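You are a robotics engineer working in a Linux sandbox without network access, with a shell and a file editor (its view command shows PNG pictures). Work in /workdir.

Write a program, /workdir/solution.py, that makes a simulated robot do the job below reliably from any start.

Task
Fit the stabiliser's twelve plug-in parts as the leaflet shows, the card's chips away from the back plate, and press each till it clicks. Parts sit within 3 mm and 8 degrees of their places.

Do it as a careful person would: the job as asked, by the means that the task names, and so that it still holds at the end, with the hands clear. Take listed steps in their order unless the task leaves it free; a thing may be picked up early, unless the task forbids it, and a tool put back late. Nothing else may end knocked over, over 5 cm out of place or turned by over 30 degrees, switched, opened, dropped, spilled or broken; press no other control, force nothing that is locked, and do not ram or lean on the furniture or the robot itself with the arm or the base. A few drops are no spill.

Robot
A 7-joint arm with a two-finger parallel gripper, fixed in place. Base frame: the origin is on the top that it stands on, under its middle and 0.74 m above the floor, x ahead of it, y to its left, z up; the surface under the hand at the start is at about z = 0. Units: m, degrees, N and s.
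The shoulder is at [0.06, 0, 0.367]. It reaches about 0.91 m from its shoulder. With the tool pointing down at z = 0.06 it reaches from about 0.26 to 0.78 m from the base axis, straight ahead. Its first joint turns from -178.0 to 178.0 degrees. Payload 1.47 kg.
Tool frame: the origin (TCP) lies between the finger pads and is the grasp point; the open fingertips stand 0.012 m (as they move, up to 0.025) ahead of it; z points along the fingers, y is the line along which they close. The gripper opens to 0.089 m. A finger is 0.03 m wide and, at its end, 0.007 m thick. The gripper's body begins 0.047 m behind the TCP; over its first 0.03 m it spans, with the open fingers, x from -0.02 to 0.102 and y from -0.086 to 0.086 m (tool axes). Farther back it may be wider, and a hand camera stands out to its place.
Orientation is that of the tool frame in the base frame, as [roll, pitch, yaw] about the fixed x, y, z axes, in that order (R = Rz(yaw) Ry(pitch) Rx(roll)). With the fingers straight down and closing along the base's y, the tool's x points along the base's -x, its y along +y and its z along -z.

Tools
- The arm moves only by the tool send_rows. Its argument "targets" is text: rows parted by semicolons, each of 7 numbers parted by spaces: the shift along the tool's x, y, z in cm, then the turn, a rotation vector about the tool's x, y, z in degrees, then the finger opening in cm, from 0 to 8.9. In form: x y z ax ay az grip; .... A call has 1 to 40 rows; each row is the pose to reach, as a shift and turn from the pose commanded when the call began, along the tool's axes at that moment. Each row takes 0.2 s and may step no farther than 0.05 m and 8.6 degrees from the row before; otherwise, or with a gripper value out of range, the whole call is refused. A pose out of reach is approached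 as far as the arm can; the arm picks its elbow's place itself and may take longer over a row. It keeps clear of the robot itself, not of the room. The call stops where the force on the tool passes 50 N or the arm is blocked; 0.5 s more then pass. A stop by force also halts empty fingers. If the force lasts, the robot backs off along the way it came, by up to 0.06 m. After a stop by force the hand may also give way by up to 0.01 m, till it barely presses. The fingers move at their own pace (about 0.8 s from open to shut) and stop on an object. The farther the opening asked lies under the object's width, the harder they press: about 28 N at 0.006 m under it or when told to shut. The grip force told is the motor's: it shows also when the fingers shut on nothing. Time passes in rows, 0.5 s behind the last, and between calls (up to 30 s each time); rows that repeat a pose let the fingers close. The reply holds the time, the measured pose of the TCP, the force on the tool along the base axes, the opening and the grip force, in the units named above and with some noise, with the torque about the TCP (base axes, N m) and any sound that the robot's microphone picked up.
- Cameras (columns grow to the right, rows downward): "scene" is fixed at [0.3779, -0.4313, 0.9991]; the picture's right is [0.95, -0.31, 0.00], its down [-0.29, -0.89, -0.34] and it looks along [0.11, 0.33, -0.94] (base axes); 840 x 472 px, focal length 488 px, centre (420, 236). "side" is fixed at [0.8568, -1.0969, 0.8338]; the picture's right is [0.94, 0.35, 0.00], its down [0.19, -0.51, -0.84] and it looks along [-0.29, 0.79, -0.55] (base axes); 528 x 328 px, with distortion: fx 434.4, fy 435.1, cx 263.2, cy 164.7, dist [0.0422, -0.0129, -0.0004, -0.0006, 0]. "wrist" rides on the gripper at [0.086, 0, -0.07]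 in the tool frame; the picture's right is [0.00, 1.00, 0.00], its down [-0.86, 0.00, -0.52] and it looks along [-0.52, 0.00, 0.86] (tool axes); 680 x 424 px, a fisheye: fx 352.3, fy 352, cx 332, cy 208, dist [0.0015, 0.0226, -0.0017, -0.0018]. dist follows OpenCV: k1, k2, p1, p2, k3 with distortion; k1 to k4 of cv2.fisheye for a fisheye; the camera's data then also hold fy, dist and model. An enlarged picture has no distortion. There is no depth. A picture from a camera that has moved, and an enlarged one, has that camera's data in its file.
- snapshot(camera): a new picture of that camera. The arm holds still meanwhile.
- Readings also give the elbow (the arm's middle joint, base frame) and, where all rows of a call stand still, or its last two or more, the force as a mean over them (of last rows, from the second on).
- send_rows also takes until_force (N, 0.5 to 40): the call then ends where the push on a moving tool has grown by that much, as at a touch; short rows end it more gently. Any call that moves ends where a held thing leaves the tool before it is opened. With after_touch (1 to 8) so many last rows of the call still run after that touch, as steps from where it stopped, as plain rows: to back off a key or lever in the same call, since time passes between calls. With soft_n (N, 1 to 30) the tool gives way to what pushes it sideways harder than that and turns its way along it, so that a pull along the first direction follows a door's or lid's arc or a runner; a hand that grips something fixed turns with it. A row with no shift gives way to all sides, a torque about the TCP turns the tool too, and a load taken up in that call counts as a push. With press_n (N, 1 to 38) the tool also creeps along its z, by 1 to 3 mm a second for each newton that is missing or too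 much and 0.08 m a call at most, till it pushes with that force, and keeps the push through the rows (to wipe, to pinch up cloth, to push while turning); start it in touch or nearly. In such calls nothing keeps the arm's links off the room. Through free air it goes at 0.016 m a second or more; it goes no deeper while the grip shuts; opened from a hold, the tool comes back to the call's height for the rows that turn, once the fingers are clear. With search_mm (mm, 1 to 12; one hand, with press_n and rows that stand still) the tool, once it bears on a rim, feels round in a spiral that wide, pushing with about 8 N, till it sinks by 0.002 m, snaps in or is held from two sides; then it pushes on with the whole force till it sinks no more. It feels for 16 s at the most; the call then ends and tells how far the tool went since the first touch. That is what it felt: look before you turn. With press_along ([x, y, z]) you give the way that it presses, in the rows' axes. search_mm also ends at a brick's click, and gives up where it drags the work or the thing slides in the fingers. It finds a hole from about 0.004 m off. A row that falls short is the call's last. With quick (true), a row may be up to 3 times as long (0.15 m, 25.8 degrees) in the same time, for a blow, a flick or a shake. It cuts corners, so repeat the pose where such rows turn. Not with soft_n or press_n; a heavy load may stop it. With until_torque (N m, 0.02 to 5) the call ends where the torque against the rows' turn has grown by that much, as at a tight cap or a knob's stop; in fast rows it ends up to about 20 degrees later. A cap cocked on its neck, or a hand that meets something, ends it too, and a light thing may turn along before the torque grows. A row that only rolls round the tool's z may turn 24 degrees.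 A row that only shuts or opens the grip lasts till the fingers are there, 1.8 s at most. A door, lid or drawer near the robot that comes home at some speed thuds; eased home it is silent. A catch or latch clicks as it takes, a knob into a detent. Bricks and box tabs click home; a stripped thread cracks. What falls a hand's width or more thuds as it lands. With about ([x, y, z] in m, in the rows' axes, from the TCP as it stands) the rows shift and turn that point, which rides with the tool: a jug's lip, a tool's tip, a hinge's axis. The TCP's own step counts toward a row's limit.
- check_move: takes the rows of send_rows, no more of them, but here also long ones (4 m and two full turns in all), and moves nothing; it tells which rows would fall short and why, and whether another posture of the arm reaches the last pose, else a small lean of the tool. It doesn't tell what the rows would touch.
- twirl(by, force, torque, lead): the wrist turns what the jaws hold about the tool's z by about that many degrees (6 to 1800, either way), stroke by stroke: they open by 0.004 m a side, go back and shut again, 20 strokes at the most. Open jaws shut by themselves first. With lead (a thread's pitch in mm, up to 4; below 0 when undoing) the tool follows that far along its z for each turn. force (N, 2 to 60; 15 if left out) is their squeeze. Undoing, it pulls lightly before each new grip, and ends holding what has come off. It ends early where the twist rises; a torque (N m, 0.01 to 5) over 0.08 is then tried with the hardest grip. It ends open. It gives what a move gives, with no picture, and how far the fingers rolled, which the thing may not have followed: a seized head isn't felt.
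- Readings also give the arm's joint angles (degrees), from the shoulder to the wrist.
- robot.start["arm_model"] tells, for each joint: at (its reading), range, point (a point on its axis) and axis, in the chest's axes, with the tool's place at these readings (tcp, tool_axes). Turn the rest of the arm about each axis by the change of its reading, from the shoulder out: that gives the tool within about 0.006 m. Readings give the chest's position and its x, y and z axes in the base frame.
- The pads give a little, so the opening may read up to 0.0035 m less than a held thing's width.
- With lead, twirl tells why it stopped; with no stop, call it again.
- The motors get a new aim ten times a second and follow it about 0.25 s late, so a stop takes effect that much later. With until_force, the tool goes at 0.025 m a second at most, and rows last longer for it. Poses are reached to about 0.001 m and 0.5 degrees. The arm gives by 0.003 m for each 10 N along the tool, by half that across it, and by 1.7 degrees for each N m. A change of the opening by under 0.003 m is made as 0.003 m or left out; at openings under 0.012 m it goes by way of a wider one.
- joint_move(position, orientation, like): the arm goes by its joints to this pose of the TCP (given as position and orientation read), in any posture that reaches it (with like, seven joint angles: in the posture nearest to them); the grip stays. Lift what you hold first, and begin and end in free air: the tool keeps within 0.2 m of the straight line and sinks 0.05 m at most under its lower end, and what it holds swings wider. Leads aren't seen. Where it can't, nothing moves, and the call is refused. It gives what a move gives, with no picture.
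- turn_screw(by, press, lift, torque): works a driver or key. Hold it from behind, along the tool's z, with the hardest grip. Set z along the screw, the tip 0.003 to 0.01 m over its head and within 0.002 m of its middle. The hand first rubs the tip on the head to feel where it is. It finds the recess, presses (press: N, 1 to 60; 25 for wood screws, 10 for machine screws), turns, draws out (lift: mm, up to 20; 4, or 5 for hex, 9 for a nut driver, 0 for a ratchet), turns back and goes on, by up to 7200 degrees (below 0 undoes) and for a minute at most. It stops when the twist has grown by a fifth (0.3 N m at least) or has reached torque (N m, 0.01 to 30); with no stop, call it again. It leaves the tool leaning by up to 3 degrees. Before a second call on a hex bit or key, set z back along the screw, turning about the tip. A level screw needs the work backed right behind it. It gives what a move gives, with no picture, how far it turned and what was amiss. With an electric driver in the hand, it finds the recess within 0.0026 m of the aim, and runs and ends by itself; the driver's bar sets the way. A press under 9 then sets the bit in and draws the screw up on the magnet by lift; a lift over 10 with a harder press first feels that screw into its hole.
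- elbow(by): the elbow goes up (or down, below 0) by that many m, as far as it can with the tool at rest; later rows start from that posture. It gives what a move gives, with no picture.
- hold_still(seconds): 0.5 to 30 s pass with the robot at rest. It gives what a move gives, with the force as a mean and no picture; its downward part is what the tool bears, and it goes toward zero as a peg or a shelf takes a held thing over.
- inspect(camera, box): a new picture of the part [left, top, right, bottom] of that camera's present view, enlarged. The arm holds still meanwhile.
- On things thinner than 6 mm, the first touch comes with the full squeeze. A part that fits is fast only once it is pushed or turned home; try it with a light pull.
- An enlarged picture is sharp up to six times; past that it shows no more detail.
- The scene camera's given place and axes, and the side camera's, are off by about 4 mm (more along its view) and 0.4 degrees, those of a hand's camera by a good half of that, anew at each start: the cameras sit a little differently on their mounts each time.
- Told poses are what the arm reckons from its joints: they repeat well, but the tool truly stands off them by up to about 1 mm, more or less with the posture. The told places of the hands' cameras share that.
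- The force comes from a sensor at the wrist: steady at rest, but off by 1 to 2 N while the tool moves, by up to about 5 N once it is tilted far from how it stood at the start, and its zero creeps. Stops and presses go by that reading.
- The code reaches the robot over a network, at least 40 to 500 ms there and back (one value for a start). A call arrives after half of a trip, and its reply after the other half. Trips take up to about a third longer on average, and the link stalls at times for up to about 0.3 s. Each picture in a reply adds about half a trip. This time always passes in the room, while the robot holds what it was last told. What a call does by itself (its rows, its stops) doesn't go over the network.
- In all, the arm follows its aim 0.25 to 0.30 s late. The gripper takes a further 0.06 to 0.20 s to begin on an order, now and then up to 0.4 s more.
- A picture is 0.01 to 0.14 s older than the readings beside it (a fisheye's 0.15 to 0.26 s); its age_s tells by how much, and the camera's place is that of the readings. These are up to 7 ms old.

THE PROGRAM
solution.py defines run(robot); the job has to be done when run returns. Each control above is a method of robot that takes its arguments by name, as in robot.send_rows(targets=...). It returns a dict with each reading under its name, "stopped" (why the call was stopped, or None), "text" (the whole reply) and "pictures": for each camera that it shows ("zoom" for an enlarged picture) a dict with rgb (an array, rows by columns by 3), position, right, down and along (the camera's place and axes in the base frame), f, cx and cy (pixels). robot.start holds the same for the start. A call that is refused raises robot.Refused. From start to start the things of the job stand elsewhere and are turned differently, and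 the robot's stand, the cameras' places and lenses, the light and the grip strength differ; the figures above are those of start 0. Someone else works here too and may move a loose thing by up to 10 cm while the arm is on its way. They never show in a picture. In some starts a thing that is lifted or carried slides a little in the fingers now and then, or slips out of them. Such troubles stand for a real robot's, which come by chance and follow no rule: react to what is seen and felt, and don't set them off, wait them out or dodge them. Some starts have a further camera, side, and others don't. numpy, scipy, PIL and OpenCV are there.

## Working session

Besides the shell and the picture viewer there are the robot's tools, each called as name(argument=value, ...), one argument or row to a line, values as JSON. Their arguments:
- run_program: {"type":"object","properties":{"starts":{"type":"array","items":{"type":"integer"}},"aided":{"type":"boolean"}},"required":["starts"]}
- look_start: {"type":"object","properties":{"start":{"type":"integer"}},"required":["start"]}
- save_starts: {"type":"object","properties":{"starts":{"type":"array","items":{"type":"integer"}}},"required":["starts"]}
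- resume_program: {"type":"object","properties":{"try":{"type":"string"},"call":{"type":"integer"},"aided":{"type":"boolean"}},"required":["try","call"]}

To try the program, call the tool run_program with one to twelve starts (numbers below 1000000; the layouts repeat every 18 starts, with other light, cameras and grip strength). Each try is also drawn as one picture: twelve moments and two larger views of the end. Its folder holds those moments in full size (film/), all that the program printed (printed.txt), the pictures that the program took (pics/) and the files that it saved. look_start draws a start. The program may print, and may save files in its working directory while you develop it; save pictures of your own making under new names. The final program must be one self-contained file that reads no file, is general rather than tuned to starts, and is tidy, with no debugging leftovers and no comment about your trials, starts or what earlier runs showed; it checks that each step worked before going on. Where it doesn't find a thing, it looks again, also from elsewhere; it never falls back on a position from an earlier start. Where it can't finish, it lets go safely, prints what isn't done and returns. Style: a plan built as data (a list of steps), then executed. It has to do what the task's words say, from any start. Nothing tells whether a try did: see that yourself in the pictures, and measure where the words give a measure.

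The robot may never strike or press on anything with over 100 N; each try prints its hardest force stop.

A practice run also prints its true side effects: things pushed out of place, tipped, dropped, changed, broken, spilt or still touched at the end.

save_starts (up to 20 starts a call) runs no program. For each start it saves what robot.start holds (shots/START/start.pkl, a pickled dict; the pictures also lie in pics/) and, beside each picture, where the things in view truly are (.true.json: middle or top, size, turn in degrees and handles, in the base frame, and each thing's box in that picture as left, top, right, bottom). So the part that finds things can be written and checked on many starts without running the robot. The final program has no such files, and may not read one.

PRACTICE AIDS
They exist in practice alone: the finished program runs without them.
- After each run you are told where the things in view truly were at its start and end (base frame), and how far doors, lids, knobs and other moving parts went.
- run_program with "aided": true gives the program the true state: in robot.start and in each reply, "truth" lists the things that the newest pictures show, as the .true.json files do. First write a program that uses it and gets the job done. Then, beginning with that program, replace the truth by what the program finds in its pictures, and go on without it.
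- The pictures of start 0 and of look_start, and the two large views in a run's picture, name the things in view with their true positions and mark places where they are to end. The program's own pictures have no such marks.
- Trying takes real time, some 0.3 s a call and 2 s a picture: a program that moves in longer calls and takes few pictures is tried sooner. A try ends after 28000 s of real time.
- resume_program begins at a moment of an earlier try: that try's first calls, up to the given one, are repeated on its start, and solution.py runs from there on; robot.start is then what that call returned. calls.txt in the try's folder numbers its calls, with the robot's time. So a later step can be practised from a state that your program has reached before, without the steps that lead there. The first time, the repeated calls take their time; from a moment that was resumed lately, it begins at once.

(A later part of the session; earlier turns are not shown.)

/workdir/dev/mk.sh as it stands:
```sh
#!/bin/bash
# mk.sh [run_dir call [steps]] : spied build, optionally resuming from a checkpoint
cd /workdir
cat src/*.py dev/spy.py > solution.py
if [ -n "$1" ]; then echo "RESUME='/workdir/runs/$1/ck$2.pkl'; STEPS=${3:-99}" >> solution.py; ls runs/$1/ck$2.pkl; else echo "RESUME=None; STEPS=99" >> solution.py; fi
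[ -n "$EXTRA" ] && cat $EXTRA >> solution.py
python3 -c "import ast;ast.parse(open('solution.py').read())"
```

```bash
cd /workdir && cat src/40_edges.py src/45_search.py src/50_room.py
```

```text
# --------------------------------------------------------------------------- fitting models to edges


@dataclass
class Edges:
    """Points on a body's edges as one view shows them, and what was found across each."""
    view: View
    points: np.ndarray          # in the body's frame
    pixels: np.ndarray
    normals: np.ndarray         # in the picture, pointing out of the body
    colours: np.ndarray         # on the inner side
    kinds: np.ndarray           # OUTLINE, CREASE or MARK
    scale: float = 1.0
    offsets: np.ndarray = None  # the places searched along the normals
    strength: np.ndarray = None


OUTLINE, CREASE, MARK = range(3)


def visible_edges(view, body, T, others=(), spacing=1.0):
    eye = apply(inv(T), view.eye)
    facing = (body.flanks * (eye - body.edges[:, :1])).sum(-1) > 0
    sharp = (body.flanks[:, 0] * body.flanks[:, 1]).sum(-1) < 0.85
    lines = body.edges[(facing[:, 0] != facing[:, 1]) | (facing.all(1) & sharp)]
    plain = len(lines)
    lines = np.vstack([lines, np.reshape(body.marks, (-1, 2, 3))])
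    lengths = np.linalg.norm(lines[:, 1] - lines[:, 0], axis=1)
    ends = np.cumsum(lengths)
    along = np.arange(spacing / 2, ends[-1], spacing)
    line = np.searchsorted(ends, along)
    direction = unit(lines[line, 1] - lines[line, 0])
    points = lines[line, 1] - direction * (ends[line] - along)[:, None]
    world = apply(T, points)
    pixels = view.project(world)
    tangent = view.project(apply(T, points + direction)) - pixels
    keep = view.shows(pixels, 4) & (view.scale(world) > 0) & (np.linalg.norm(tangent, axis=1) > 0.3 * view.scale(world))
    points, world, pixels, is_mark = points[keep], world[keep], pixels[keep], line[keep] >= plain
    normals = unit(tangent[keep]) @ [[0, 1], [-1, 0]]
    sides = cast(view, np.vstack([pixels - normals * .6, pixels + normals * .6]), [(body, T), *others])
    depth, colour, normal = (np.stack(np.split(a, 2), 1) for a in sides)
    distance = np.linalg.norm(world - view.eye, axis=1)
    gap = np.minimum(depth - distance[:, None], 1e4)
    inner = np.abs(gap).argmin(1)
    rows = np.arange(len(points))
    slack = 1.3 + 3 / view.scale(world)
    keep = (np.abs(gap[rows, inner]) < slack) & (gap.min(1) > -slack)
    differs = colour[:, 0] != colour[:, 1]
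    folds = (normal[:, 0] * normal[:, 1]).sum(1) < 0.85
    keep &= (differs | folds | is_mark) & np.isin(colour[rows, inner], body.colours)
    kinds = np.where(is_mark, MARK, np.where(differs, OUTLINE, CREASE))
    normals = normals * (1 - 2 * inner)[:, None]
    return Edges(view, points[keep], pixels[keep], normals[keep], colour[rows, inner][keep], kinds[keep])


def search_edges(edges, reach):
    """Fill in how much each place across the edges, up to `reach` pixels off, looks like one."""
    stride = max(1.0, reach / 24)
    count = int(reach / stride) + 4
    across = np.arange(-count, count + 1) * stride
    tangents = edges.normals @ [[0, 1], [-1, 0]]
    profile = 0
    for slide in (-2, -1, 0, 1, 2):
        at = (edges.pixels + tangents * slide * stride)[:, None] + edges.normals[:, None] * across[:, None]
        at = at.astype(np.float32)
        profile = profile + cv2.remap(edges.view.rgb, at[..., 0], at[..., 1], cv2.INTER_LINEAR,
                                      borderMode=cv2.BORDER_REPLICATE) / 5
    slope = gaussian_filter1d(profile, 0.9, axis=1, order=1)
    slope /= gaussian_filter1d(profile, 2.5, axis=1) + 12
    bright = slope.mean(-1)
    step = np.sqrt(bright ** 2 + 3 * ((slope - bright[..., None]) ** 2).sum(-1))
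    strength = np.minimum(step / 0.04, 1) * (1 + step)
    tints = tint(profile)
    for colour in set(edges.colours[edges.kinds == OUTLINE]):
        rows = (edges.colours == colour) & (edges.kinds == OUTLINE)
        like = likeness(tints[rows], colour)
        inside = np.roll(np.maximum(like, 0.75 * tinged(profile[rows], colour)), 3, 1)
        outside = np.roll(like, -3, 1)
        strength[rows] *= 0.3 + 0.7 * inside * (1 - 0.7 * outside)
    before, after = np.roll(step, 1, 1), np.roll(step, -1, 1)
    peak = (step >= before) & (step > after)
    fine = (after - before) / (2 * np.maximum(2 * step - before - after, 1e-9))
    edges.offsets = (across + np.clip(fine, -.5, .5) * stride)[:, 3:-3]
    edges.strength = np.where(peak, strength, 0)[:, 3:-3]
    return edges


def match(edges, pixels, sigma):
    """For edge points now at `pixels`: the way to the likeliest edge along the normal, and its merit."""
    misses = edges.offsets - ((pixels - edges.pixels) * edges.normals).sum(1)[:, None]
    merit = edges.strength * np.exp(-(misses / sigma) ** 2 / 2)
    best = merit.argmax(1)
    rows = np.arange(len(best))
    return misses[rows, best], merit[rows, best]


def adjust(sets, project, spreads, reach, start=None):
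    """Parameters (with the given prior spreads) that bring the edge sets onto what was found.

    project(x, i) gives the pixels of set i; reach is the search range in mm.
    """
    x = np.zeros(len(spreads)) if start is None else start.copy()
    scales = [e.scale for e in sets]
    base = [project(x, i) for i in range(len(sets))]
    slopes = [np.stack([((project(x + dx, i) - base[i]) * e.normals).sum(1) * 10
                        for dx in np.eye(len(x)) / 10], 1) for i, e in enumerate(sets)]
    for share in (.7, .5, .35, .25, .18, .13, .1, .1):
        H, g = np.diag(1 / np.square(spreads)), -x / np.square(spreads)
        for i, e in enumerate(sets):
            sigma = max(reach * share * scales[i], 1.2)
            miss, merit = match(e, project(x, i), sigma)
            weight = merit * np.where(e.kinds == OUTLINE, 1, 0.3) / (sigma ** 2 + miss ** 2)
            H += slopes[i].T * weight @ slopes[i]
            g += slopes[i].T @ (weight * miss)
        x += np.linalg.solve(H, g)
    return x


def read_edges(view, body, T, others, reach, spacing=1.0):
    edges = visible_edges(view, body, T, others(view), spacing)
    if len(edges.points) < 6:
        return None
    edges.scale = np.median(view.scale(apply(T, edges.points)))
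    return search_edges(edges, reach * edges.scale + 1)


def agreement(sets, T, weight=lambda edges: np.where(edges.kinds == OUTLINE, 1, 0.08)):
    """From 0 to 1, the share of the body's edges, as weighted, that the pictures bear out."""
    shown, total = 0, 3
    for e in sets:
        merits = match(e, e.view.project(apply(T, e.points)), max(0.25 * e.scale, 1.2))[1]
        shown += (np.minimum(merits / 0.7, 1) * weight(e)).sum()
        total += weight(e).sum()
    return shown / total


def fit(views, body, T, others, freedom, spreads, reaches=(3, 1)):
    """The pose of a body that suits the views, and how well it does.

    freedom(T, x) is the pose that the parameters x make of T.
    """
    first, x, sets = T, np.zeros(len(spreads)), []
    for reach in reaches:
        spacing = max(1.0, body.radius / 25)
        sets = [e for e in (read_edges(v, body, T, others, reach, spacing) for v in views) if e]
        if not sets:
            return T, 0.0, sets
        x = adjust(sets, lambda x, i: sets[i].view.project(apply(freedom(first, x), sets[i].points)),
                   spreads, reach, x)
        T = freedom(first, x)
    return T, agreement(sets, T), sets


def about(body, frame=np.eye(4)):
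    """Freedom to shift along the frame's axes and to turn about the body's middle."""
    def freedom(T, x):
        pivot = pose(frame[:3, :3], apply(T, body.middle))
        return pivot @ twist(x) @ inv(pivot) @ T
    return freedom

# --------------------------------------------------------------------------- finding the chassis

PLAN_TINTS = {"green": (-0.15, 0.5), "mat": (0, 0.14), "wood": (0.4, 0.05), "": (0.4, 0.05),
              "yellow": (0.7, 0.4), "brass": (0.5, 0.2)}


def sample(image, pixels):
    pixels = np.asarray(pixels, np.float32)
    return cv2.remap(image, pixels[..., 0], pixels[..., 1], cv2.INTER_LINEAR, borderMode=cv2.BORDER_REPLICATE)


def level_grid(x, y, z, cell):
    x, y = np.meshgrid(np.arange(*x, cell), np.arange(*y, cell))
    return np.stack([x, y, np.full(x.shape, z)], -1)


def smoothed(view, point, size):
    """The picture, blurred by `size` mm at the point's distance."""
    return cv2.GaussianBlur(view.rgb, (0, 0), max(size * view.scale(point), 0.3))


def match_chassis(view, guess, extent, yaws, cell):
    """The chassis pose within `extent` of a guess whose plan best matches the picture's colours."""
    x, y = (-370, 370), (-200, 200)
    if view.tool is not None:
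        x, y = (-140, 140), (-115, 40)
    grid = level_grid(x, y, 20, cell)
    above = View(None, shift(z=5000) @ DOWN, 1000, np.zeros(2))
    colours = cast(above, above.project(grid).reshape(-1, 2), [(body, np.eye(4)) for body in SCENERY])[1]
    plan = np.array([PLAN_TINTS.get(c, (0, 0)) for c in colours], np.float32).reshape(*grid.shape[:2], 2)
    tints = tint(smoothed(view, guess[:3, 3], cell / 2))
    grid = level_grid(np.add(x, (-extent, extent)), np.add(y, (-extent, extent)), 20, cell)
    found = []
    for yaw in yaws:
        pixels = view.project(apply(guess @ turn(Z, yaw), grid))
        seen = np.where(view.shows(pixels)[..., None], sample(tints, pixels), tints.mean((0, 1)))
        scores = cv2.matchTemplate(seen + np.float32(1e-2) * np.sin(grid[..., :2], dtype=np.float32),
                                   plan, cv2.TM_CCOEFF_NORMED)
        _, best, _, place = cv2.minMaxLoc(scores)
        found.append((best, guess @ turn(Z, yaw) @ shift(*(np.multiply(place, cell) - extent))))
    return max(found, key=lambda pair: pair[0])


def colour_gains(views, things):
    """Gains for red, green and blue that give the mat its proper colour and brightness."""
    found = []
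    for view in views:
        height, width = view.rgb.shape[:2]
        pixels = level_grid((4, width - 4), (4, height - 4), 0, 9)[..., :2].reshape(-1, 2)
        on_mat = pixels[cast(view, pixels, things(view))[1] == "mat"].astype(int)
        found.append(cv2.blur(view.rgb, (5, 5))[on_mat[:, 1], on_mat[:, 0]])
    logs = np.log(np.vstack(found) + 4.0)
    mat = np.exp(np.median(logs - logs[:, 1:2], axis=0) + np.percentile(logs[:, 1], 65))
    return (MAT_COLOUR + 4) / mat


def balanced(rgb, gains):
    """The picture under the gains; overexposed places stay white."""
    return np.minimum(rgb * gains, 255 * gains.min()).astype(np.float32)


def fit_mount(views, chassis, told_mount):
    """The chassis pose and the wrist camera's error that together suit views of the circuit board."""
    stray = [0.3, 0.3, 0.3, 0.05, 0.05, 0.05]      # of each view on its own
    spreads = np.r_[10, 10, 0.3, 0.05, 0.05, 2, [2.5] * 3, [0.35] * 3, stray * len(views)]
    matches = [match_chassis(view, chassis, 12, (-1, 0, 1), 1.5)[1] for view in views]
    x = np.concatenate([np.zeros(12)] + [untwist(inv(chassis) @ T) for T in matches])

    def board(x, i):
        return chassis @ twist(x[:6]) @ twist(x[12 + 6 * i:18 + 6 * i])

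    def seen(x, i):
        return replace(views[i], pose=views[i].tool @ told_mount @ twist(x[6:12]))

    for reach in (5, 3.5, 2, 1):
        sets = [read_edges(seen(x, i), CIRCUIT_BOARD, board(x, i), lambda view: [(FRAME, chassis)], reach, 1.5)
                for i in range(len(views))]
        x = adjust(sets, lambda x, i: seen(x, i).project(apply(board(x, i), sets[i].points)), spreads, reach, x)
    fits = [agreement([replace(e, view=seen(x, i))], board(x, i)) for i, e in enumerate(sets)]
    return chassis @ twist(x[:6]), twist(x[6:12]), min(fits)

# --------------------------------------------------------------------------- clearance


def cloud(body, spacing):
    """Points that cover the faces and edges of a body."""
    lines = [np.linspace(a, b, int(np.linalg.norm(b - a) / spacing) + 2) for a, b in body.edges]
    points = np.vstack([*lines, body.surface(spacing * 1.5)[0]])
    return points[np.unique(np.round(points / spacing * 1.5), axis=0, return_index=True)[1]]


@functools.lru_cache(None)
def gripper_clouds(narrow, wide):
    """The gripper's pads, finely, and the rest of it, coarsely."""
    pads, links = fingers(narrow, wide)
    return cloud(pads, 2.5), np.vstack([cloud(links, 10), cloud(HAND, 12)])


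def place_all(poses, points):
    return points.astype(np.float32) @ poses[:, :3, :3].transpose(0, 2, 1).astype(np.float32) \
        + poses[:, None, :3, 3].astype(np.float32)


class Room:
    """The height of whatever stands at each square millimetre around the chassis."""
    CORNER, SIZE = np.array([-700, -500]), np.array([1400, 950])

    def __init__(self, chassis, things, heights=None):
        self.chassis, self.widened = chassis, {}
        self.heights = np.zeros(self.SIZE, np.float32) if heights is None else heights.copy()
        for body, T in things:
            for solid in body.solids:
                self.draw(solid.moved(shift(*-self.CORNER) @ inv(chassis) @ T))

    def plus(self, things):
        return Room(self.chassis, things, self.heights)

    def draw(self, solid):
        low = np.clip(np.floor(solid.points[:, :2].min(0)), 0, self.SIZE - 1).astype(int)
        high = np.clip(np.ceil(solid.points[:, :2].max(0)), 0, self.SIZE - 1).astype(int) + 1
        x, y = np.mgrid[low[0]:high[0], low[1]:high[1]]
        inside = np.zeros(x.shape, np.uint8)
        corners = np.round(solid.points[:, 1::-1] - low[::-1]).astype(np.int32)
        cv2.fillConvexPoly(inside, cv2.convexHull(corners), 1)
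        top = np.full(x.shape, solid.points[:, 2].max())
        for a, b, c, d in solid.planes[solid.planes[:, 2] > 0.3]:
            top = np.minimum(top, -(a * x + b * y + d) / c)
        self.heights[x, y] = np.maximum(self.heights[x, y], top * inside)

    def headroom(self, points, margin):
        """Height of points over all that lies within `margin` of them sideways."""
        if margin not in self.widened:
            disc = cv2.getStructuringElement(cv2.MORPH_ELLIPSE if 1 < margin < 8 else cv2.MORPH_RECT,
                                             (2 * margin + 1,) * 2)
            self.widened[margin] = cv2.dilate(self.heights, disc)
        back = inv(self.chassis).astype(np.float32)
        local = points @ back[:3, :3].T + back[:3, 3]
        cell = np.clip(np.rint(local[..., :2]).astype(np.int32) - self.CORNER, 0, self.SIZE - 1)
        return local[..., 2] - self.widened[margin][cell[..., 0], cell[..., 1]]

    def gap(self, tools, openings, margin=1, stride=1):
        """How far the gripper could sink from each pose, keeping `margin` from things beside it."""
        pads, rest = (points[::stride] for points in gripper_clouds(*map(round, openings)))
        gaps = [np.minimum(self.headroom(place_all(some, pads), margin).min(1),
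                           self.headroom(place_all(some, rest), margin + 7).min(1) - 3)
                for some in np.array_split(tools, len(tools) // 500 + 1)]
        return np.concatenate(gaps)

    def arm_gap(self, arm, joints):
        return self.headroom(arm.balls(joints), ARM_RADIUS).min(1) - ARM_RADIUS
```

```bash
cd /workdir && cat src/55_finding.py
```

```text
# --------------------------------------------------------------------------- finding a part

RESTS = np.array([np.eye(4), turn(X, 180), turn(X, 90), turn(X, -90), turn(Y, 90), turn(Y, -90)])


class Backdrop:
    """A grid of pixels, and what is known to show there."""

    def __init__(self, view, pixels, places, things, cell):
        found = cast(view, pixels.reshape(-1, 2), things)
        self.distance, self.known = (a.reshape(pixels.shape[:2]) for a in found[:2])
        self.open = view.shows(pixels) & (self.distance > np.linalg.norm(places - view.eye, axis=-1) - 30)
        self.rgb = sample(smoothed(view, np.reshape(places, (-1, 3)).mean(0), 0.6 * cell), pixels)

    def evidence(self, colour):
        """From -1 to 1, how much each pixel speaks for an unknown thing of that colour."""
        darkest, brightest = GREYS[colour][2:] if colour in GREYS else (0, 999)
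        light = self.rgb.mean(-1)
        most = np.clip(np.minimum(light - darkest, brightest - light) / 25 + 0.6, 0, 1)
        most[self.known == "mixed"] *= 0.4
        alike = np.isin(self.known, [colour, *LOOK_ALIKES.get(colour, [])])
        most[cv2.dilate(alike.astype(np.uint8), np.ones((3, 3))) > 0] = -0.05
        like = np.maximum(likeness(tint(self.rgb), colour), 0.55 * tinged(self.rgb, colour))
        return np.minimum(2 * like - 1, most) * self.open


def likely_places(part, backdrops, grid, taken, count=5):
    """Where a plan of the bench best shows a patch of the part's colour and size.

    taken: places, each with a radius, that do not come into question.
    """
    speaks = sum(b.evidence(part.colour) for b in backdrops) / np.maximum(sum(b.open for b in backdrops), 1)
    speaks = np.maximum(speaks, -0.1)
    cell = np.linalg.norm(grid[0, 1] - grid[0, 0])
    size = np.sqrt(part.body.area) / cell
    score = cv2.GaussianBlur(speaks, (0, 0), size / 4) - cv2.GaussianBlur(speaks, (0, 0), size)
    for place, radius in taken:
        score[np.linalg.norm((grid - place)[..., :2], axis=-1) < radius] = 0
    places = []
    while len(places) < count and score.max() > 0.1:
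        places.append(grid[np.unravel_index(score.argmax(), score.shape)])
        score[np.linalg.norm(grid - places[-1], axis=-1) < max(part.body.radius, 20)] = 0
    return places


def telling(colours, rise):
    """How much the colour of faces counts, by their normals' rise: the sides of bright metal mirror the table."""
    return np.where(colours == "white", np.clip(rise, 0.15, 1), 1)


class Silhouettes:
    """Scores poses of a body by how much of its colours they cover in some views of a place."""

    def __init__(self, body, views, near, things):
        self.body, self.maps, self.sharp = body, [], []
        cell = max(body.radius / 25, 0.7)
        self.points, self.normals, colours, self.areas = body.surface(3 * cell)
        self.names, self.layers = np.unique(colours, return_inverse=True)
        for view in views:
            step = cell * view.scale(near)
            corner = view.project(near) - 60 * step
            pixels = corner + step * level_grid((0, 121), (0, 121), 0, 1)[..., :2]
            backdrop = Backdrop(view, pixels, near, things(view), cell)
            layers = np.array([backdrop.evidence(name) for name in self.names])
            free = np.where(backdrop.open, backdrop.distance, 0)
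            self.sharp.append((view, pixels.reshape(-1, 2), layers.reshape(len(layers), -1), free.ravel()))
            layers = np.maximum(layers, np.minimum(layers.max(0), -0.2))    # one colour may hide another
            layers = np.array([cv2.GaussianBlur(layer, (0, 0), 1.2) for layer in layers])
            self.maps.append((view, corner, step, layers, free))

    def covered(self, poses):
        """For each pose, the area that speaks for it less the area that speaks against it."""
        world, gain = place_all(poses, self.points), 0
        for view, corner, step, layers, free in self.maps:
            sight = unit(view.eye - place_all(poses, self.body.middle[None])) @ poses[:, :3, :3]
            shown = np.maximum(sight[:, 0] @ self.normals.T, 0) * self.areas
            cell = np.clip(np.rint((view.project(world) - corner) / step), 0, 120).astype(int)
            shown *= np.linalg.norm(world - view.eye, axis=-1) < free[cell[..., 1], cell[..., 0]] + 2
            shown *= telling(self.names[self.layers], poses[:, 2, :3] @ self.normals.T)
            gain += (layers[self.layers, cell[..., 1], cell[..., 0]] * shown).sum(1)
        return gain

    def cover(self, T):
        """From -1 to 1, how well the colours bear the pose out in the view where they do so least."""
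        shares = []
        for view, pixels, layers, free in self.sharp:
            distance, colours, normals = cast(view, pixels, [(self.body, T)])
            shown = np.flatnonzero(distance < free + 1)
            if len(shown) > 0.3 * np.isfinite(distance).sum():
                shares.append(np.average(layers[np.searchsorted(self.names, colours[shown]), shown],
                                         weights=telling(colours[shown], normals[shown, 2])))
        return min(shares, default=-1)

    def climb(self, poses, axes, steps):
        """Each pose moved, about and along the given ones of the six axes, to cover the most."""
        moves = np.vstack([np.zeros(6), np.eye(6)[axes], -np.eye(6)[axes]])
        for step in steps:
            sizes = np.repeat([step, step * 60 / self.body.radius], 3)
            middles = np.array([shift(*m) for m in place_all(poses, self.body.middle[None])[:, 0]])
            trials = middles[:, None] @ np.array([twist(m * sizes) for m in moves]) @ (inv(middles) @ poses)[:, None]
            gains = self.covered(trials.reshape(-1, 4, 4)).reshape(len(poses), -1)
            poses = trials[np.arange(len(poses)), gains.argmax(1)]
        return poses


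def distinct(part, poses, angle, count=999):
    """The first of the poses that are turned at least that far from one another."""
    kept = []
    for T in poses:
        if len(kept) < count and all(part.angle(T, other) > angle for other in kept):
            kept.append(T)
    return np.array(kept)


@functools.lru_cache(None)
def attitudes(part, tumbled):
    """The ways a part may lie: flat on a side or, if tumbled, anyhow."""
    if tumbled:
        return distinct(part, map(pose, Rotation.random(500, random_state=0).as_matrix()), 24)
    return distinct(part, [turn(Z, yaw) @ rest for rest in RESTS for yaw in range(0, 360, 30)], 10)


@dataclass
class Sighting:
    pose: np.ndarray
    outline: float = 0.0    # the share of its outline that shows
    merit: float = 0.0      # what counts in choosing among poses
    cover: float = 0.0      # the share of its silhouette that has its colours


LYING = (4, 4, 0.7, 0.6, 0.6, 10)       # how far a fit may stray: shifts, then turns
SLIGHTLY = (2, 2, 0.7, 1.5, 1.5, 2)
ANYHOW = (4, 4, 4, 10, 10, 10)


def refine(part, views, T, things, spreads, frame=np.eye(4), reaches=(3, 2, 1)):
    """A pose fitted to the edges in the views."""
    T, outline, sets = fit(views, part.body, T, things, about(part.body, frame), spreads, reaches)
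    inner = agreement(sets, T, lambda e: e.kinds == CREASE) / 3 + agreement(sets, T, lambda e: e.kinds == MARK)
    return Sighting(T, outline, outline + inner / 2 + 0.04 * (T[2, 2] > 0.95))


def identify(part, views, near, bench):
    """The likeliest pose of a loose part near a place."""
    body = part.body
    things = functools.partial(bench.in_sight, without=part)
    silhouettes = Silhouettes(body, views, near, things)
    core = silhouettes.points - 1.5 * silhouettes.normals

    def settled(T, spreads, doubt=0.0):
        sighting = refine(part, views, T, things, spreads)
        sunk = -bench.bare_room.headroom(apply(sighting.pose, core), 0).min()
        return replace(sighting, merit=sighting.merit - doubt - np.clip(0.05 * sunk, 0, 0.3))

    def middles(poses):
        return place_all(poses, body.middle[None])[:, 0]

    def laid(poses):
        poses[:, 2, 3] += bench.ground(middles(poses)) - place_all(poses, body.points)[..., 2].min(1)
        return poses

    def best(poses, angle, count):
        gains = silhouettes.covered(poses)
        order = np.argsort(-gains)
        return distinct(part, poses[order[:max((gains > 0.6 * gains.max()).sum(), 1)]], angle, count)

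    def roughly(tumbled):
        poses = attitudes(part, tumbled).copy()
        poses[:, :2, 3] = near[:2] - middles(poses)[:, :2]
        poses = silhouettes.climb(laid(poses), [0, 1, 5], (4, 4, 3, 2))
        return silhouettes.climb(laid(poses), [0, 1, 5], (3, 2, 2, 1, 1, .6, .6))

    def nested(T):
        sighting = refine(part, views, T, things, SLIGHTLY)
        sighting.pose[2, 3] = T[2, 3]
        return replace(sighting, merit=sighting.merit + 0.1)

    def plugged(T):
        sighting = refine(part, views, T, things, (1, 1, 2, 3, 3, 2))
        return replace(sighting, merit=sighting.merit + 0.1 * (part.angle(T, sighting.pose) < 4))

    def nearby(poses):
        return [T for T in (bench.chassis @ T for T in poses) if np.hypot(*(T[:2, 3] - near[:2])) < 25]

    found = [nested(T) for T in nearby(part.nests)]
    found += [plugged(T) for T in nearby(shift(z=z) @ part.seat for z in np.arange(0, part.travel + 1, 3.5))]
    found += [settled(T, LYING) for T in best(roughly(False), 30, 6)]
    if part.pose is not None:
        found.append(settled(part.pose, LYING if np.abs(part.pose[2, :3]).max() > 0.99 else ANYHOW))
    choice = max(found, key=lambda s: s.merit)
    stereo = np.ptp([view.eye for view in views], axis=0).max() > 30
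    if stereo and choice.outline < 0.8:
        poses = np.vstack([best(roughly(True), 15, 20), [choice.pose]])
        poses = silhouettes.climb(poses, list(range(6)), (3, 3, 2, 2, 1.5, 1.5, 1, 1, 1, .6, .6, .6))
        choice = max([choice] + [settled(T, ANYHOW, 0.08) for T in best(poses, 25, 6)], key=lambda s: s.merit)
    if stereo and part.edges and choice.pose[2, 2] < 0.95:    # only the colours tell its faces apart
        choice = settled(max((choice.pose, choice.pose @ turn(Z, 180)), key=silhouettes.cover), ANYHOW)
    choice.cover = silhouettes.cover(choice.pose)
    return choice


def between_pads(part, view, held, things):
    """Where a held part is in the tool's frame: it may have slid down between the pads."""
    sight = apply(held, part.body.middle) - apply(inv(view.tool), view.eye)
    facing = view.tool @ turn(Y, np.degrees(np.arctan2(sight[0], sight[2])))

    def attempt(slide):
        guess = shift(z=-slide) @ view.tool @ held
        T, _, sets = fit([view], part.body, guess, things, about(part.body, facing),
                         (1, 0.3, 0.03, 0.3, 1, 0.3), (2, 1))
        agreed = agreement(sets, T, lambda e: e.normals[:, 1] ** 2 * np.where(e.kinds == CREASE, 0.5, 1))
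        trust = 0.5 if agreed > 0.35 else 0
        return agreed - 0.15 * (slide > 0) - np.abs(T - guess)[:3, 3].max() / 20, \
            inv(view.tool) @ guess @ twist(trust * untwist(inv(guess) @ T))

    return max(map(attempt, range(0, 14, 2)), key=lambda found: found[0])[1]
```

```bash
cd /workdir && dev/mk.sh && tail -3 solution.py
```

```text
    except Exception as e: log(traceback.format_exc() if 'dev limit' not in str(e) else e); _print(traceback.format_exc()[-200:])
    log('END real %d' % (time.time() - S.t))
RESUME=None; STEPS=99
```

run_program(
  starts=[37,47,48,49],
  aided=false,
)

```text
start 37: the program ran to its end; ended at 1043 s after 623 calls; force stops 1, the hardest at 50 N; side effects: none; picture: runs/034_start37/film.png
truly, at the start (base frame, m): blue relay middle [0.424, 0.12, 0.022], turned 22.0 degrees; orange relay middle [0.425, 0.046, 0.022], turned 20.0 degrees; black relay middle [0.65, -0.081, 0.022], turned 21.0 degrees; cartridge fuse middle [0.385, -0.046, 0.023], turned -45.0 degrees; cartridge fuse middle [0.336, 0.004, 0.023], turned -45.0 degrees; fuse cover middle [0.32, -0.066, 0.023], turned 33.0 degrees; control card middle [0.712, -0.25, 0.034], turned -45.0 degrees; green link block middle [0.75, -0.237, 0.018], turned -166.0 degrees; grey link block middle [0.488, -0.316, 0.018], turned -64.0 degrees; pilot lamp middle [0.675, -0.371, 0.019], turned -144.0 degrees; heat sink middle [0.778, -0.302, 0.016], turned -173.0 degrees; trimmer cap middle [0.725, -0.31, 0.019], turned 69.0 degrees; stabiliser chassis middle [0.539, -0.154, 0.036], turned -45.0 degrees; stabiliser job board middle [0.53, -0.163, 0.011], turned -45.0 degrees; stabiliser leaflet middle [0.721, 0.028, 0.133], turned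 -45.0 degrees
truly, at the end (base frame, m): blue relay middle [0.482, -0.091, 0.045], turned -45.0 degrees; orange relay middle [0.515, -0.124, 0.045], turned -45.0 degrees; black relay middle [0.548, -0.158, 0.045], turned -45.0 degrees; cartridge fuse middle [0.436, -0.155, 0.036], turned -45.0 degrees; cartridge fuse middle [0.455, -0.137, 0.037], turned -45.0 degrees; fuse cover middle [0.446, -0.146, 0.035], turned 45.0 degrees; control card middle [0.595, -0.2, 0.046], turned -45.0 degrees; green link block middle [0.485, -0.202, 0.035], turned -45.0 degrees; grey link block middle [0.518, -0.235, 0.035], turned 135.0 degrees; pilot lamp middle [0.507, -0.175, 0.036], turned -30.0 degrees; heat sink middle [0.546, -0.206, 0.036], turned -45.0 degrees; trimmer cap middle [0.559, -0.262, 0.041], turned -168.0 degrees
All twelve parts are fitted.

start 47: the program ran to its end; ended at 1215 s after 632 calls; force stops 1, the hardest at 50 N; side effects: none; picture: runs/034_start47/film.png
truly, at the start (base frame, m): blue relay middle [0.41, 0.126, 0.022], turned 99.0 degrees; orange relay middle [0.39, 0.165, 0.022], turned -16.0 degrees; black relay middle [0.476, 0.114, 0.022], turned 64.0 degrees; cartridge fuse middle [0.385, 0.025, 0.023], turned -45.0 degrees; cartridge fuse middle [0.336, 0.074, 0.023], turned -45.0 degrees; fuse cover middle [0.331, -0.023, 0.023], turned -45.0 degrees; control card middle [0.712, -0.179, 0.034], turned -45.0 degrees; green link block middle [0.673, -0.197, 0.018], turned 37.0 degrees; grey link block middle [0.72, -0.229, 0.018], turned 126.0 degrees; pilot lamp middle [0.563, -0.321, 0.019], turned -100.0 degrees; heat sink middle [0.504, -0.256, 0.016], turned -14.0 degrees; trimmer cap middle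 [0.609, -0.309, 0.019], turned -116.0 degrees; stabiliser chassis middle [0.539, -0.083, 0.036], turned -45.0 degrees; stabiliser job board middle [0.53, -0.092, 0.011], turned -45.0 degrees; stabiliser leaflet middle [0.712, 0.101, 0.133], turned -45.0 degrees
truly, at the end (base frame, m): blue relay middle [0.482, -0.02, 0.045], turned -44.0 degrees; orange relay middle [0.515, -0.054, 0.045], turned 136.0 degrees; black relay middle [0.548, -0.087, 0.045], turned 135.0 degrees; cartridge fuse middle [0.436, -0.084, 0.036], turned 135.0 degrees; cartridge fuse middle [0.455, -0.066, 0.036], turned 135.0 degrees; fuse cover middle [0.446, -0.075, 0.035], turned 45.0 degrees; control card middle [0.595, -0.129, 0.046], turned -45.0 degrees; green link block middle [0.485, -0.131, 0.035], turned 134.0 degrees; grey link block middle [0.518, -0.164, 0.035], turned 135.0 degrees; pilot lamp middle [0.508, -0.104, 0.036], turned -134.0 degrees; heat sink middle [0.546, -0.136, 0.036], turned 135.0 degrees; trimmer cap middle [0.559, -0.191, 0.041], turned 87.0 degrees
All twelve parts are fitted.

start 48: the program ran to its end; ended at 1067 s after 595 calls; force stops 1, the hardest at 50 N; side effects: none; picture: runs/034_start48/film.png
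truly, at the start (base frame, m): blue relay middle [0.251, 0.161, 0.022], turned 95.0 degrees; orange relay middle [0.171, 0.28, 0.022], turned -176.0 degrees; black relay middle [0.289, 0.334, 0.022], turned -71.0 degrees; cartridge fuse middle [0.255, 0.24, 0.023], turned 0.0 degrees; cartridge fuse middle [0.185, 0.24, 0.023], turned 0.0 degrees; fuse cover middle [0.169, 0.386, 0.023], turned -13.0 degrees; control card middle [0.63, 0.326, 0.034], turned 0.0 degrees; green link block middle [0.626, 0.361, 0.018], turned -16.0 degrees; grey link block middle [0.537, 0.115, 0.018], turned 35.0 degrees; pilot lamp middle [0.633, 0.123, 0.019], turned 93.0 degrees; heat sink middle [0.729, 0.241, 0.016], turned -16.0 degrees; trimmer cap middle [0.714, 0.328, 0.019], turned -176.0 degrees; stabiliser leaflet middle [0.457, 0.53, 0.133], turned 0.0 degrees; stabiliser chassis middle [0.44, 0.272, 0.036], turned 0.0 degrees; stabiliser job board middle [0.44, 0.26, 0.011], turned 0.0 degrees
truly, at the end (base frame, m): blue relay middle [0.355, 0.276, 0.045], turned 0.0 degrees; orange relay middle [0.402, 0.276, 0.045], turned 0.0 degrees; black relay middle [0.449, 0.276, 0.045], turned 0.0 degrees; cartridge fuse middle [0.368, 0.225, 0.037], turned 180.0 degrees; cartridge fuse middle [0.369, 0.199, 0.036], turned 180.0 degrees; fuse cover middle [0.368, 0.212, 0.035], turned -90.0 degrees; control card middle [0.512, 0.279, 0.046], turned 0.0 degrees; green link block middle [0.435, 0.2, 0.035], turned 0.0 degrees; grey link block middle [0.482, 0.2, 0.035], turned 0.0 degrees; pilot lamp middle [0.432, 0.235, 0.036], turned -26.0 degrees; heat sink middle [0.482, 0.24, 0.036], turned 0.0 degrees; trimmer cap middle [0.53, 0.21, 0.041], turned 164.0 degrees
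All twelve parts are fitted.

start 49: the program ran to its end; ended at 920 s after 573 calls; force stops 0; side effects: none; picture: runs/034_start49/film.png
truly, at the start (base frame, m): blue relay middle [0.211, 0.355, 0.022], turned 116.0 degrees; orange relay middle [0.201, 0.436, 0.022], turned 56.0 degrees; black relay middle [0.273, 0.343, 0.022], turned 137.0 degrees; cartridge fuse middle [0.255, 0.29, 0.023], turned 0.0 degrees; cartridge fuse middle [0.185, 0.29, 0.023], turned 0.0 degrees; fuse cover middle [0.269, 0.192, 0.023], turned 121.0 degrees; control card middle [0.63, 0.376, 0.034], turned 0.0 degrees; green link block middle [0.595, 0.436, 0.018], turned -62.0 degrees; grey link block middle [0.63, 0.164, 0.018], turned -133.0 degrees; pilot lamp middle [0.59, 0.171, 0.019], turned 57.0 degrees; heat sink middle [0.674, 0.43, 0.016], turned 2.0 degrees; trimmer cap middle [0.497, 0.193, 0.019], turned -38.0 degrees; stabiliser chassis middle [0.44, 0.322, 0.036], turned 0.0 degrees; stabiliser job board middle [0.44, 0.31, 0.011], turned 0.0 degrees
truly, at the end (base frame, m): blue relay middle [0.355, 0.326, 0.045], turned 0.0 degrees; orange relay middle [0.402, 0.326, 0.045], turned 179.0 degrees; black relay middle [0.449, 0.326, 0.045], turned 0.0 degrees; cartridge fuse middle [0.369, 0.249, 0.036], turned 180.0 degrees; cartridge fuse middle [0.369, 0.275, 0.036], turned 0.0 degrees; fuse cover middle [0.368, 0.262, 0.035], turned 180.0 degrees; control card middle [0.512, 0.329, 0.046], turned 0.0 degrees; green link block middle [0.435, 0.25, 0.035], turned 180.0 degrees; grey link block middle [0.482, 0.25, 0.035], turned 0.0 degrees; pilot lamp middle [0.432, 0.285, 0.036], turned 82.0 degrees; heat sink middle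 [0.482, 0.29, 0.036], turned 0.0 degrees; trimmer cap middle [0.53, 0.26, 0.041], turned 12.0 degrees
All twelve parts are fitted.
```

```bash
cd /workdir && dev/show.sh 034; for d in runs/034*; do echo $d; grep -n "force" $d/spy.txt | grep -v until_force | cut -c1-260; done
```

```text
== 034_start37
 F F survey
43 blue relay: UP6.8 F F SE0.2 snap
103 orange relay: UP7.0 (121 flip astray) F SE0.2 snap
162 black relay: UP12.8 SE0.2 snap p
218 rear fuse: SE6.3 snap p
246 front fuse: SE4.9 snap p
273 fuse cover: SE1.6 snap p
305 control card: SE1.3 snap p
336 green link block: UP11.3 SE0.2 snap p
396 grey link block: UP8.8 SE0.1 snap
451 trimmer cap: SE2.7 snap p p
481 heat sink: LY16.9 (491 flip astray) F UP6.4 SE0.8 snap p
559 pilot lamp: UP8.6 SE1.0 snap p <623 All twelve parts are fitted.>
623 end: 537
== 034_start47
 F F survey
42 blue relay: UP7.8 SE0.2 snap
99 orange relay: UP6.3 (117 flip astray) F SE0.2 snap
153 black relay: UP10.6 SE0.2 snap
211 rear fuse: SE5.8 snap p
241 front fuse: SE5.0 snap p
272 fuse cover: SE1.6 snap p p
306 control card: SE1.3 snap p
333 green link block: LY14.4 UP8.5 SE0.2 snap
406 grey link block: LY14.7 UP8.5 SE0.1 snap
484 trimmer cap: SE1.3 snap p
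518 heat sink: UP9.8 SE1.0 snap
575 pilot lamp: UP8.7 F F SE1.0 snap p <632 All twelve parts are fitted.>
632 end: 573
== 034_start48
 survey
41 blue relay: UP7.7 (50 swing no) (62 flip astray) (64 refused) (65 swing no) (71 flip astray) SE0.2 snap
101 orange relay: UP6.6 SE0.2 p p snap p p
153 black relay: UP11.9 SE0.2 snap
204 rear fuse: SE5.2 snap p
237 front fuse: SE8.1 p p tip snap p p
275 fuse cover: SE0.6 snap p
303 control card: SE1.3 snap p
333 green link block: UP11.8 SE0.2 snap p
393 grey link block: UP8.3 SE0.1 snap p
450 trimmer cap: SE2.0 snap p
482 heat sink: UP10.4 SE0.8 snap p
538 pilot lamp: UP9.4 SE1.1 snap <595 All twelve parts are fitted.>
595 end: 531
== 034_start49
 F F survey
44 blue relay: UP6.5 SE0.2 snap
99 orange relay: UP6.3 F F SE0.2 snap
150 black relay: UP10.5 SE0.2 snap
200 rear fuse: SE5.3 snap
227 front fuse: SE5.0 snap
257 fuse cover: SE1.2 snap p
284 control card: SE1.3 snap p
313 green link block: UP11.7 SE0.2 snap
364 grey link block: UP9.5 SE0.1 snap p
421 trimmer cap: SE1.3 snap p p
457 heat sink: UP9.9 SE1.0 snap
515 pilot lamp: UP8.3 SE1.0 snap p <573 All twelve parts are fitted.>
573 end: 490
runs/034_start37
268:268 send_rows 8 {'press_n': 26} t=471.1 p=[ 435.7 -154.5   60.7] F=[0.5, -0.2, -0.1] w=38.1/27.8 snap stopped in row 4: the force on the tool passed its limit at 50 N (the readings are from after the stop) 
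runs/034_start47
267:267 send_rows 8 {'press_n': 26} t=522.5 p=[436.  -84.   60.4] F=[1.2, -0.5, -0.8] w=38.2/27.4 snap stopped in row 4: the force on the tool passed its limit at 50 N (the readings are from after the stop) 
runs/034_start48
231:232 send_rows 8 {'press_n': 26} t=441.9 p=[367.8 225.3  60.5] F=[0.9, -0.3, 0.1] w=38.1/28.1 snap stopped in row 4: the force on the tool passed its limit at 50 N (the readings are from after the stop) 
runs/034_start49
```

```bash
cd /workdir && sed -n 260,273p runs/034_start37/spy.txt | cut -c1-250; echo; sed -n 236,246p runs/034_start37/spy.txt | cut -c1-250; echo; sed -n 225,237p runs/034_start48/spy.txt | cut -c1-250; echo;  sed -n 252,275p runs/034_start48/spy.txt | cut -c1-250; echo; sed -n 220,227p runs/034_start49/spy.txt | cut -c1-250; grep -A14 "FUSE real" runs/034_start37/log.txt | cut -c1-200 | head -40
```

```text
260 send_rows 2 {} t=461.8 p=[385.  -45.7  48.1] F=[0.0, 0.0, -0.2] w=38.1/27.4   
261 send_rows 5 {} t=463.4 p=[385.1 -45.6  73.5] F=[0.0, 0.0, -0.3] w=38.1/27.6   
262 send_rows 6 {} t=465.3 p=[ 437.1 -154.7   81.2] F=[-0.1, 0.0, -0.2] w=38.1/27.8   
263 hold_still  {'seconds': 0.5} t=466.3 p=[ 437.  -154.5   81.4] F=[-0.1, 0.0, -0.1] w=38.1/28.0   
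264 inspect {'camera': 'wrist', 'box': [257, 209, 414, 351]}
265 inspect {'camera': 'wrist', 'box': [206, 129, 464, 378]}
266 send_rows 3 {'until_force': 5} t=467.8 p=[ 436.6 -154.6   70. ] F=[0.0, 0.0, -0.1] w=38.1/28.0   
267 send_rows 10 {'until_force': 9} t=469.9 p=[ 436.8 -155.2   64. ] F=[-0.2, -0.3, 0.2] w=38.1/27.9  stopped in row 8: the force on the tool changed by as much as was asked 
268 send_rows 8 {'press_n': 26} t=471.1 p=[ 435.7 -154.5   60.7] F=[0.5, -0.2, -0.1] w=38.1/27.8 snap stopped in row 4: the force on the tool passed its limit at 50 N (the readings are from after the stop) 
269 send_rows 5 {'press_n': 1} t=472.7 p=[ 435.7 -154.4   60.8] F=[0.4, -0.3, 0.4] w=38.1/27.4   
270 send_rows 2 {} t=474.1 p=[ 435.7 -154.3   60.7] F=[0.1, -0.3, -0.1] w=53.9/0.1   
271 send_rows 5 {} t=475.7 p=[ 435.6 -154.2  105.4] F=[0.2, -0.1, -0.2] w=53.9/0.0   
272 hold_still  {'seconds': 0.5} t=476.7 p=[ 435.8 -154.3  105.4] F=[0.1, -0.1, -0.2] w=53.9/0.1   
273 inspect {'camera': 'wrist', 'box': [280, 160, 390, 252]}

236 hold_still  {'seconds': 0.5} t=426.1 p=[ 456.2 -134.4   81.2] F=[0.1, 0.2, -0.3] w=38.1/26.9   
237 inspect {'camera': 'wrist', 'box': [256, 212, 414, 358]}
238 inspect {'camera': 'wrist', 'box': [203, 129, 470, 386]}
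239 send_rows 3 {'until_force': 5} t=427.7 p=[ 456.8 -134.8   70.5] F=[-0.1, 0.1, -0.3] w=38.1/27.9   
240 send_rows 10 {'until_force': 9} t=429.8 p=[ 457.4 -134.9   64.3] F=[0.4, 0.2, 0.2] w=38.1/27.4  stopped in row 8: the force on the tool changed by as much as was asked 
241 send_rows 8 {'press_n': 26} t=432.0 p=[ 456.4 -134.7   60.7] F=[-1.4, 0.1, 28.9] w=38.1/28.0 snap  
242 send_rows 5 {'press_n': 1} t=433.6 p=[ 456.5 -134.6   60.8] F=[3.5, -0.2, -1.2] w=38.1/27.9   
243 send_rows 2 {} t=435.0 p=[ 455.4 -134.6   60.7] F=[-0.1, 0.2, -0.2] w=53.9/0.0   
244 send_rows 5 {} t=436.5 p=[ 455.1 -134.2  105.6] F=[-0.1, 0.1, -0.5] w=53.9/0.2   
245 hold_still  {'seconds': 0.5} t=437.6 p=[ 455.3 -134.5  105.4] F=[-0.1, 0.1, -0.3] w=53.9/0.0   
246 inspect {'camera': 'wrist', 'box': [281, 152, 394, 248]}

226 send_rows 3 {} t=434.9 p=[368.6 225.2  81.6] F=[0.3, -0.1, 0.1] w=38.1/27.6   
227 hold_still  {'seconds': 0.5} t=436.1 p=[368.4 225.   81.4] F=[0.1, -0.4, 0.2] w=38.1/27.8   
228 inspect {'camera': 'wrist', 'box': [232, 191, 423, 358]}
229 inspect {'camera': 'wrist', 'box': [179, 81, 478, 384]}
230 send_rows 3 {'until_force': 5} t=438.2 p=[368.1 224.8  69.7] F=[0.1, -0.1, 0.1] w=38.1/27.7   
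231 send_rows 10 {'until_force': 9} t=440.5 p=[368.6 225.3  63.5] F=[0.4, -0.3, 0.5] w=38.1/27.8  stopped in row 8: the force on the tool changed by as much as was asked 
232 send_rows 8 {'press_n': 26} t=441.9 p=[367.8 225.3  60.5] F=[0.9, -0.3, 0.1] w=38.1/28.1 snap stopped in row 4: the force on the tool passed its limit at 50 N (the readings are from after the stop) 
233 send_rows 5 {'press_n': 1} t=443.6 p=[367.8 225.3  60.5] F=[0.3, -0.6, 0.3] w=38.1/27.7   
234 send_rows 2 {} t=445.1 p=[367.7 225.2  60.5] F=[-0.1, -0.3, 0.1] w=54.1/0.0   
235 send_rows 5 {} t=446.8 p=[366.6 224.5 104.8] F=[0.0, -0.1, -0.2] w=54.1/0.0   
236 hold_still  {'seconds': 0.5} t=448.0 p=[367.  224.8 105. ] F=[0.1, -0.2, -0.2] w=54.1/0.0   
237 inspect {'camera': 'wrist', 'box': [259, 145, 400, 267]}
238 send_rows 10 {} t=451.2 p=[183.5 239.3 120.4] F=[0.3, 0.0, 0.2] w=89.0/0.0   

253 send_rows 2 {} t=474.8 p=[184.4 254.2 114.1] F=[-0.1, 0.3, -0.1] w=38.1/27.7   
254 send_rows 18 {} t=479.1 p=[304.5 225.9  78.8] F=[0.3, -0.1, 0.0] w=38.1/27.7   
255 send_rows 13 {} t=482.5 p=[368.9 184.8  80.3] F=[0.2, -0.2, -0.2] w=38.1/27.9   
256 hold_still  {'seconds': 0.5} t=483.7 p=[368.9 184.9  80.3] F=[0.1, -0.3, 0.1] w=38.1/27.8   
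257 inspect {'camera': 'wrist', 'box': [237, 232, 419, 387]}
258 inspect {'camera': 'wrist', 'box': [186, 117, 473, 408]}
259 send_rows 3 {'until_force': 5} t=485.7 p=[367.8 184.3  68.4] F=[-0.3, -0.6, -0.2] w=38.1/27.7   
260 send_rows 2 {} t=486.8 p=[368.6 184.7  67.8] F=[0.0, -0.4, 0.0] w=38.1/26.8   
261 send_rows 2 {} t=488.0 p=[367.6 184.9  68.3] F=[0.2, -0.1, -0.1] w=38.1/27.7   
262 send_rows 10 {'until_force': 9} t=490.7 p=[368.3 184.5  59.8] F=[0.8, -0.4, 0.6] w=38.1/27.9  stopped in row 10: the force on the tool changed by as much as was asked 
263 send_rows 8 {'press_n': 26} t=493.0 p=[368.4 184.2  59.4] F=[-0.3, -3.1, 26.4] w=38.1/28.0   
264 send_rows 5 {'press_n': 1} t=494.7 p=[368.4 184.6  59.9] F=[2.3, -2.0, 1.1] w=38.1/27.2   
265 send_rows 2 {} t=496.2 p=[367.9 184.8  59.7] F=[0.2, -0.1, 0.3] w=54.1/0.0   
266 send_rows 5 {} t=498.0 p=[367.3 184.2 105.2] F=[0.2, -0.2, -0.2] w=54.1/0.2   
267 send_rows 15 {} t=501.9 p=[368.5 199.5  92.2] F=[0.4, -0.1, -0.2] w=0.0/20.9   
268 hold_still  {'seconds': 0.5} t=503.0 p=[368.5 199.6  92.1] F=[0.2, -0.1, 0.0] w=0.0/20.6   
269 send_rows 14 {'until_force': 3} t=506.8 p=[368.5 199.9  66.3] F=[0.0, -0.2, 0.9] w=0.0/20.6 snap stopped in row 14: the force on the tool changed by as much as was asked 
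270 send_rows 8 {'press_n': 34} t=509.1 p=[368.7 199.6  64.4] F=[-2.7, -2.2, 38.2] w=0.0/21.7   
271 send_rows 5 {'press_n': 1} t=510.9 p=[368.4 199.5  65.2] F=[0.0, 0.1, 0.4] w=0.0/20.7   
272 send_rows 5 {} t=512.6 p=[368.5 199.3 110.6] F=[0.4, 0.0, -0.2] w=0.0/20.2   
273 send_rows 2 {} t=514.3 p=[368.5 199.3 110.3] F=[0.3, -0.3, 0.1] w=60.2/0.1   
274 hold_still  {'seconds': 0.5} t=515.5 p=[368.5 199.3 110.4] F=[0.2, -0.2, 0.1] w=60.2/0.1   
275 inspect {'camera': 'wrist', 'box': [259, 141, 397, 261]}
276 send_rows 9 {} t=518.5 p=[141.4 369.8 116.3] F=[0.2, 0.0, -0.3] w=89.0/0.1   

220 send_rows 3 {'until_force': 5} t=366.6 p=[368.3 276.2  70.7] F=[0.0, -0.1, -0.1] w=38.0/27.3   
221 send_rows 2 {} t=367.6 p=[367.2 275.5  70.6] F=[0.2, -0.1, 0.2] w=38.0/27.5   
222 send_rows 2 {} t=368.6 p=[367.9 276.1  70.5] F=[0.0, -0.1, 0.0] w=38.0/27.3   
223 send_rows 10 {'until_force': 9} t=371.3 p=[368.6 276.   61. ] F=[0.4, 0.4, 0.5] w=38.0/27.9 snap stopped in row 10: the force on the tool changed by as much as was asked 
224 send_rows 2 {} t=372.7 p=[368.6 276.   60.9] F=[0.2, 0.1, 0.1] w=54.1/0.1   
225 send_rows 5 {} t=374.3 p=[367.6 275.2 106.1] F=[0.0, 0.0, 0.1] w=54.1/0.0   
226 hold_still  {'seconds': 0.5} t=375.4 p=[367.7 275.3 105.8] F=[-0.2, 0.1, -0.1] w=54.1/0.1   
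227 inspect {'camera': 'wrist', 'box': [254, 141, 398, 265]}
 218 REAR FUSE real 227
 224  study True ['0.74/1.24/0.92', '0.71/1.37/0.85'] at [-255.1  -32.2   22.9] up [ 0  0 10] 
 224  move seat cost 6.3 w 37.8 16 16 lean -5 -5 tip [-0.  -0.1 -1. ]
 228  glance 0.69 [0.7 0.3 0. ]
 233  picked 38.1 28N
 237  in hand [0.2 0.  0.2] 
 238  socket [-0.3  0.1 -0.4  0.  -0.  -0. ]
 241    *  F=[-1.4, 0.1, 28.9] w=38.1/28.0 snap  
 242    *  F=[3.5, -0.2, -1.2] w=38.1/27.9   
 242  release; off seat [-0.2  0.  -0.3] [ 3.5 -0.2 -1.2]
 246  seated True 0.68 [-0.1  0.3  0.5 -0.  -1.  -1.1] 
 246 FRONT FUSE real 254
 252  study True ['0.69/1.28/0.92', '0.65/1.30/0.86'] at [-184.8  -32.    22.9] up [ 0  0 10] 
 252  move seat cost 4.9 w 37.8 16 16 lean 0 0 tip [ 0.  0. -1.]
 256  glance 0.72 [-0.6 -0.4  0. ]
 261  picked 38.1 28N
 264  in hand [-0.2  0.  -0.2] 
 265  socket [-0.2 -0.2 -0.4  0.  -0.  -0. ]
 268    *  F=[0.5, -0.2, -0.1] w=38.1/27.8 snap stopped in row 4: the force on the tool passed its limit at 50 N (the readings are from after the stop) 
 269    *  F=[0.4, -0.3, 0.4] w=38.1/27.4   
 269  release; off seat [-0.8 -0.6  0.2] [ 0.4 -0.3  0.4]
 273  seated True 0.76 [-1.2  0.6 -1.2 -0.  -0.9  0.7] 
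 273 FUSE COVER real 276
 279  study True ['0.98/1.00/1.00', '0.90/1.06/0.86'] at [-217.1  -92.    22.5] up [ 0  0 10] 
 279  move seat cost 1.6 w 54 16 16 lean -5 -5 tip [0.3 0.  8.5]
 282  glance 0.64 [ 1.5 -0.2  0.1]
```

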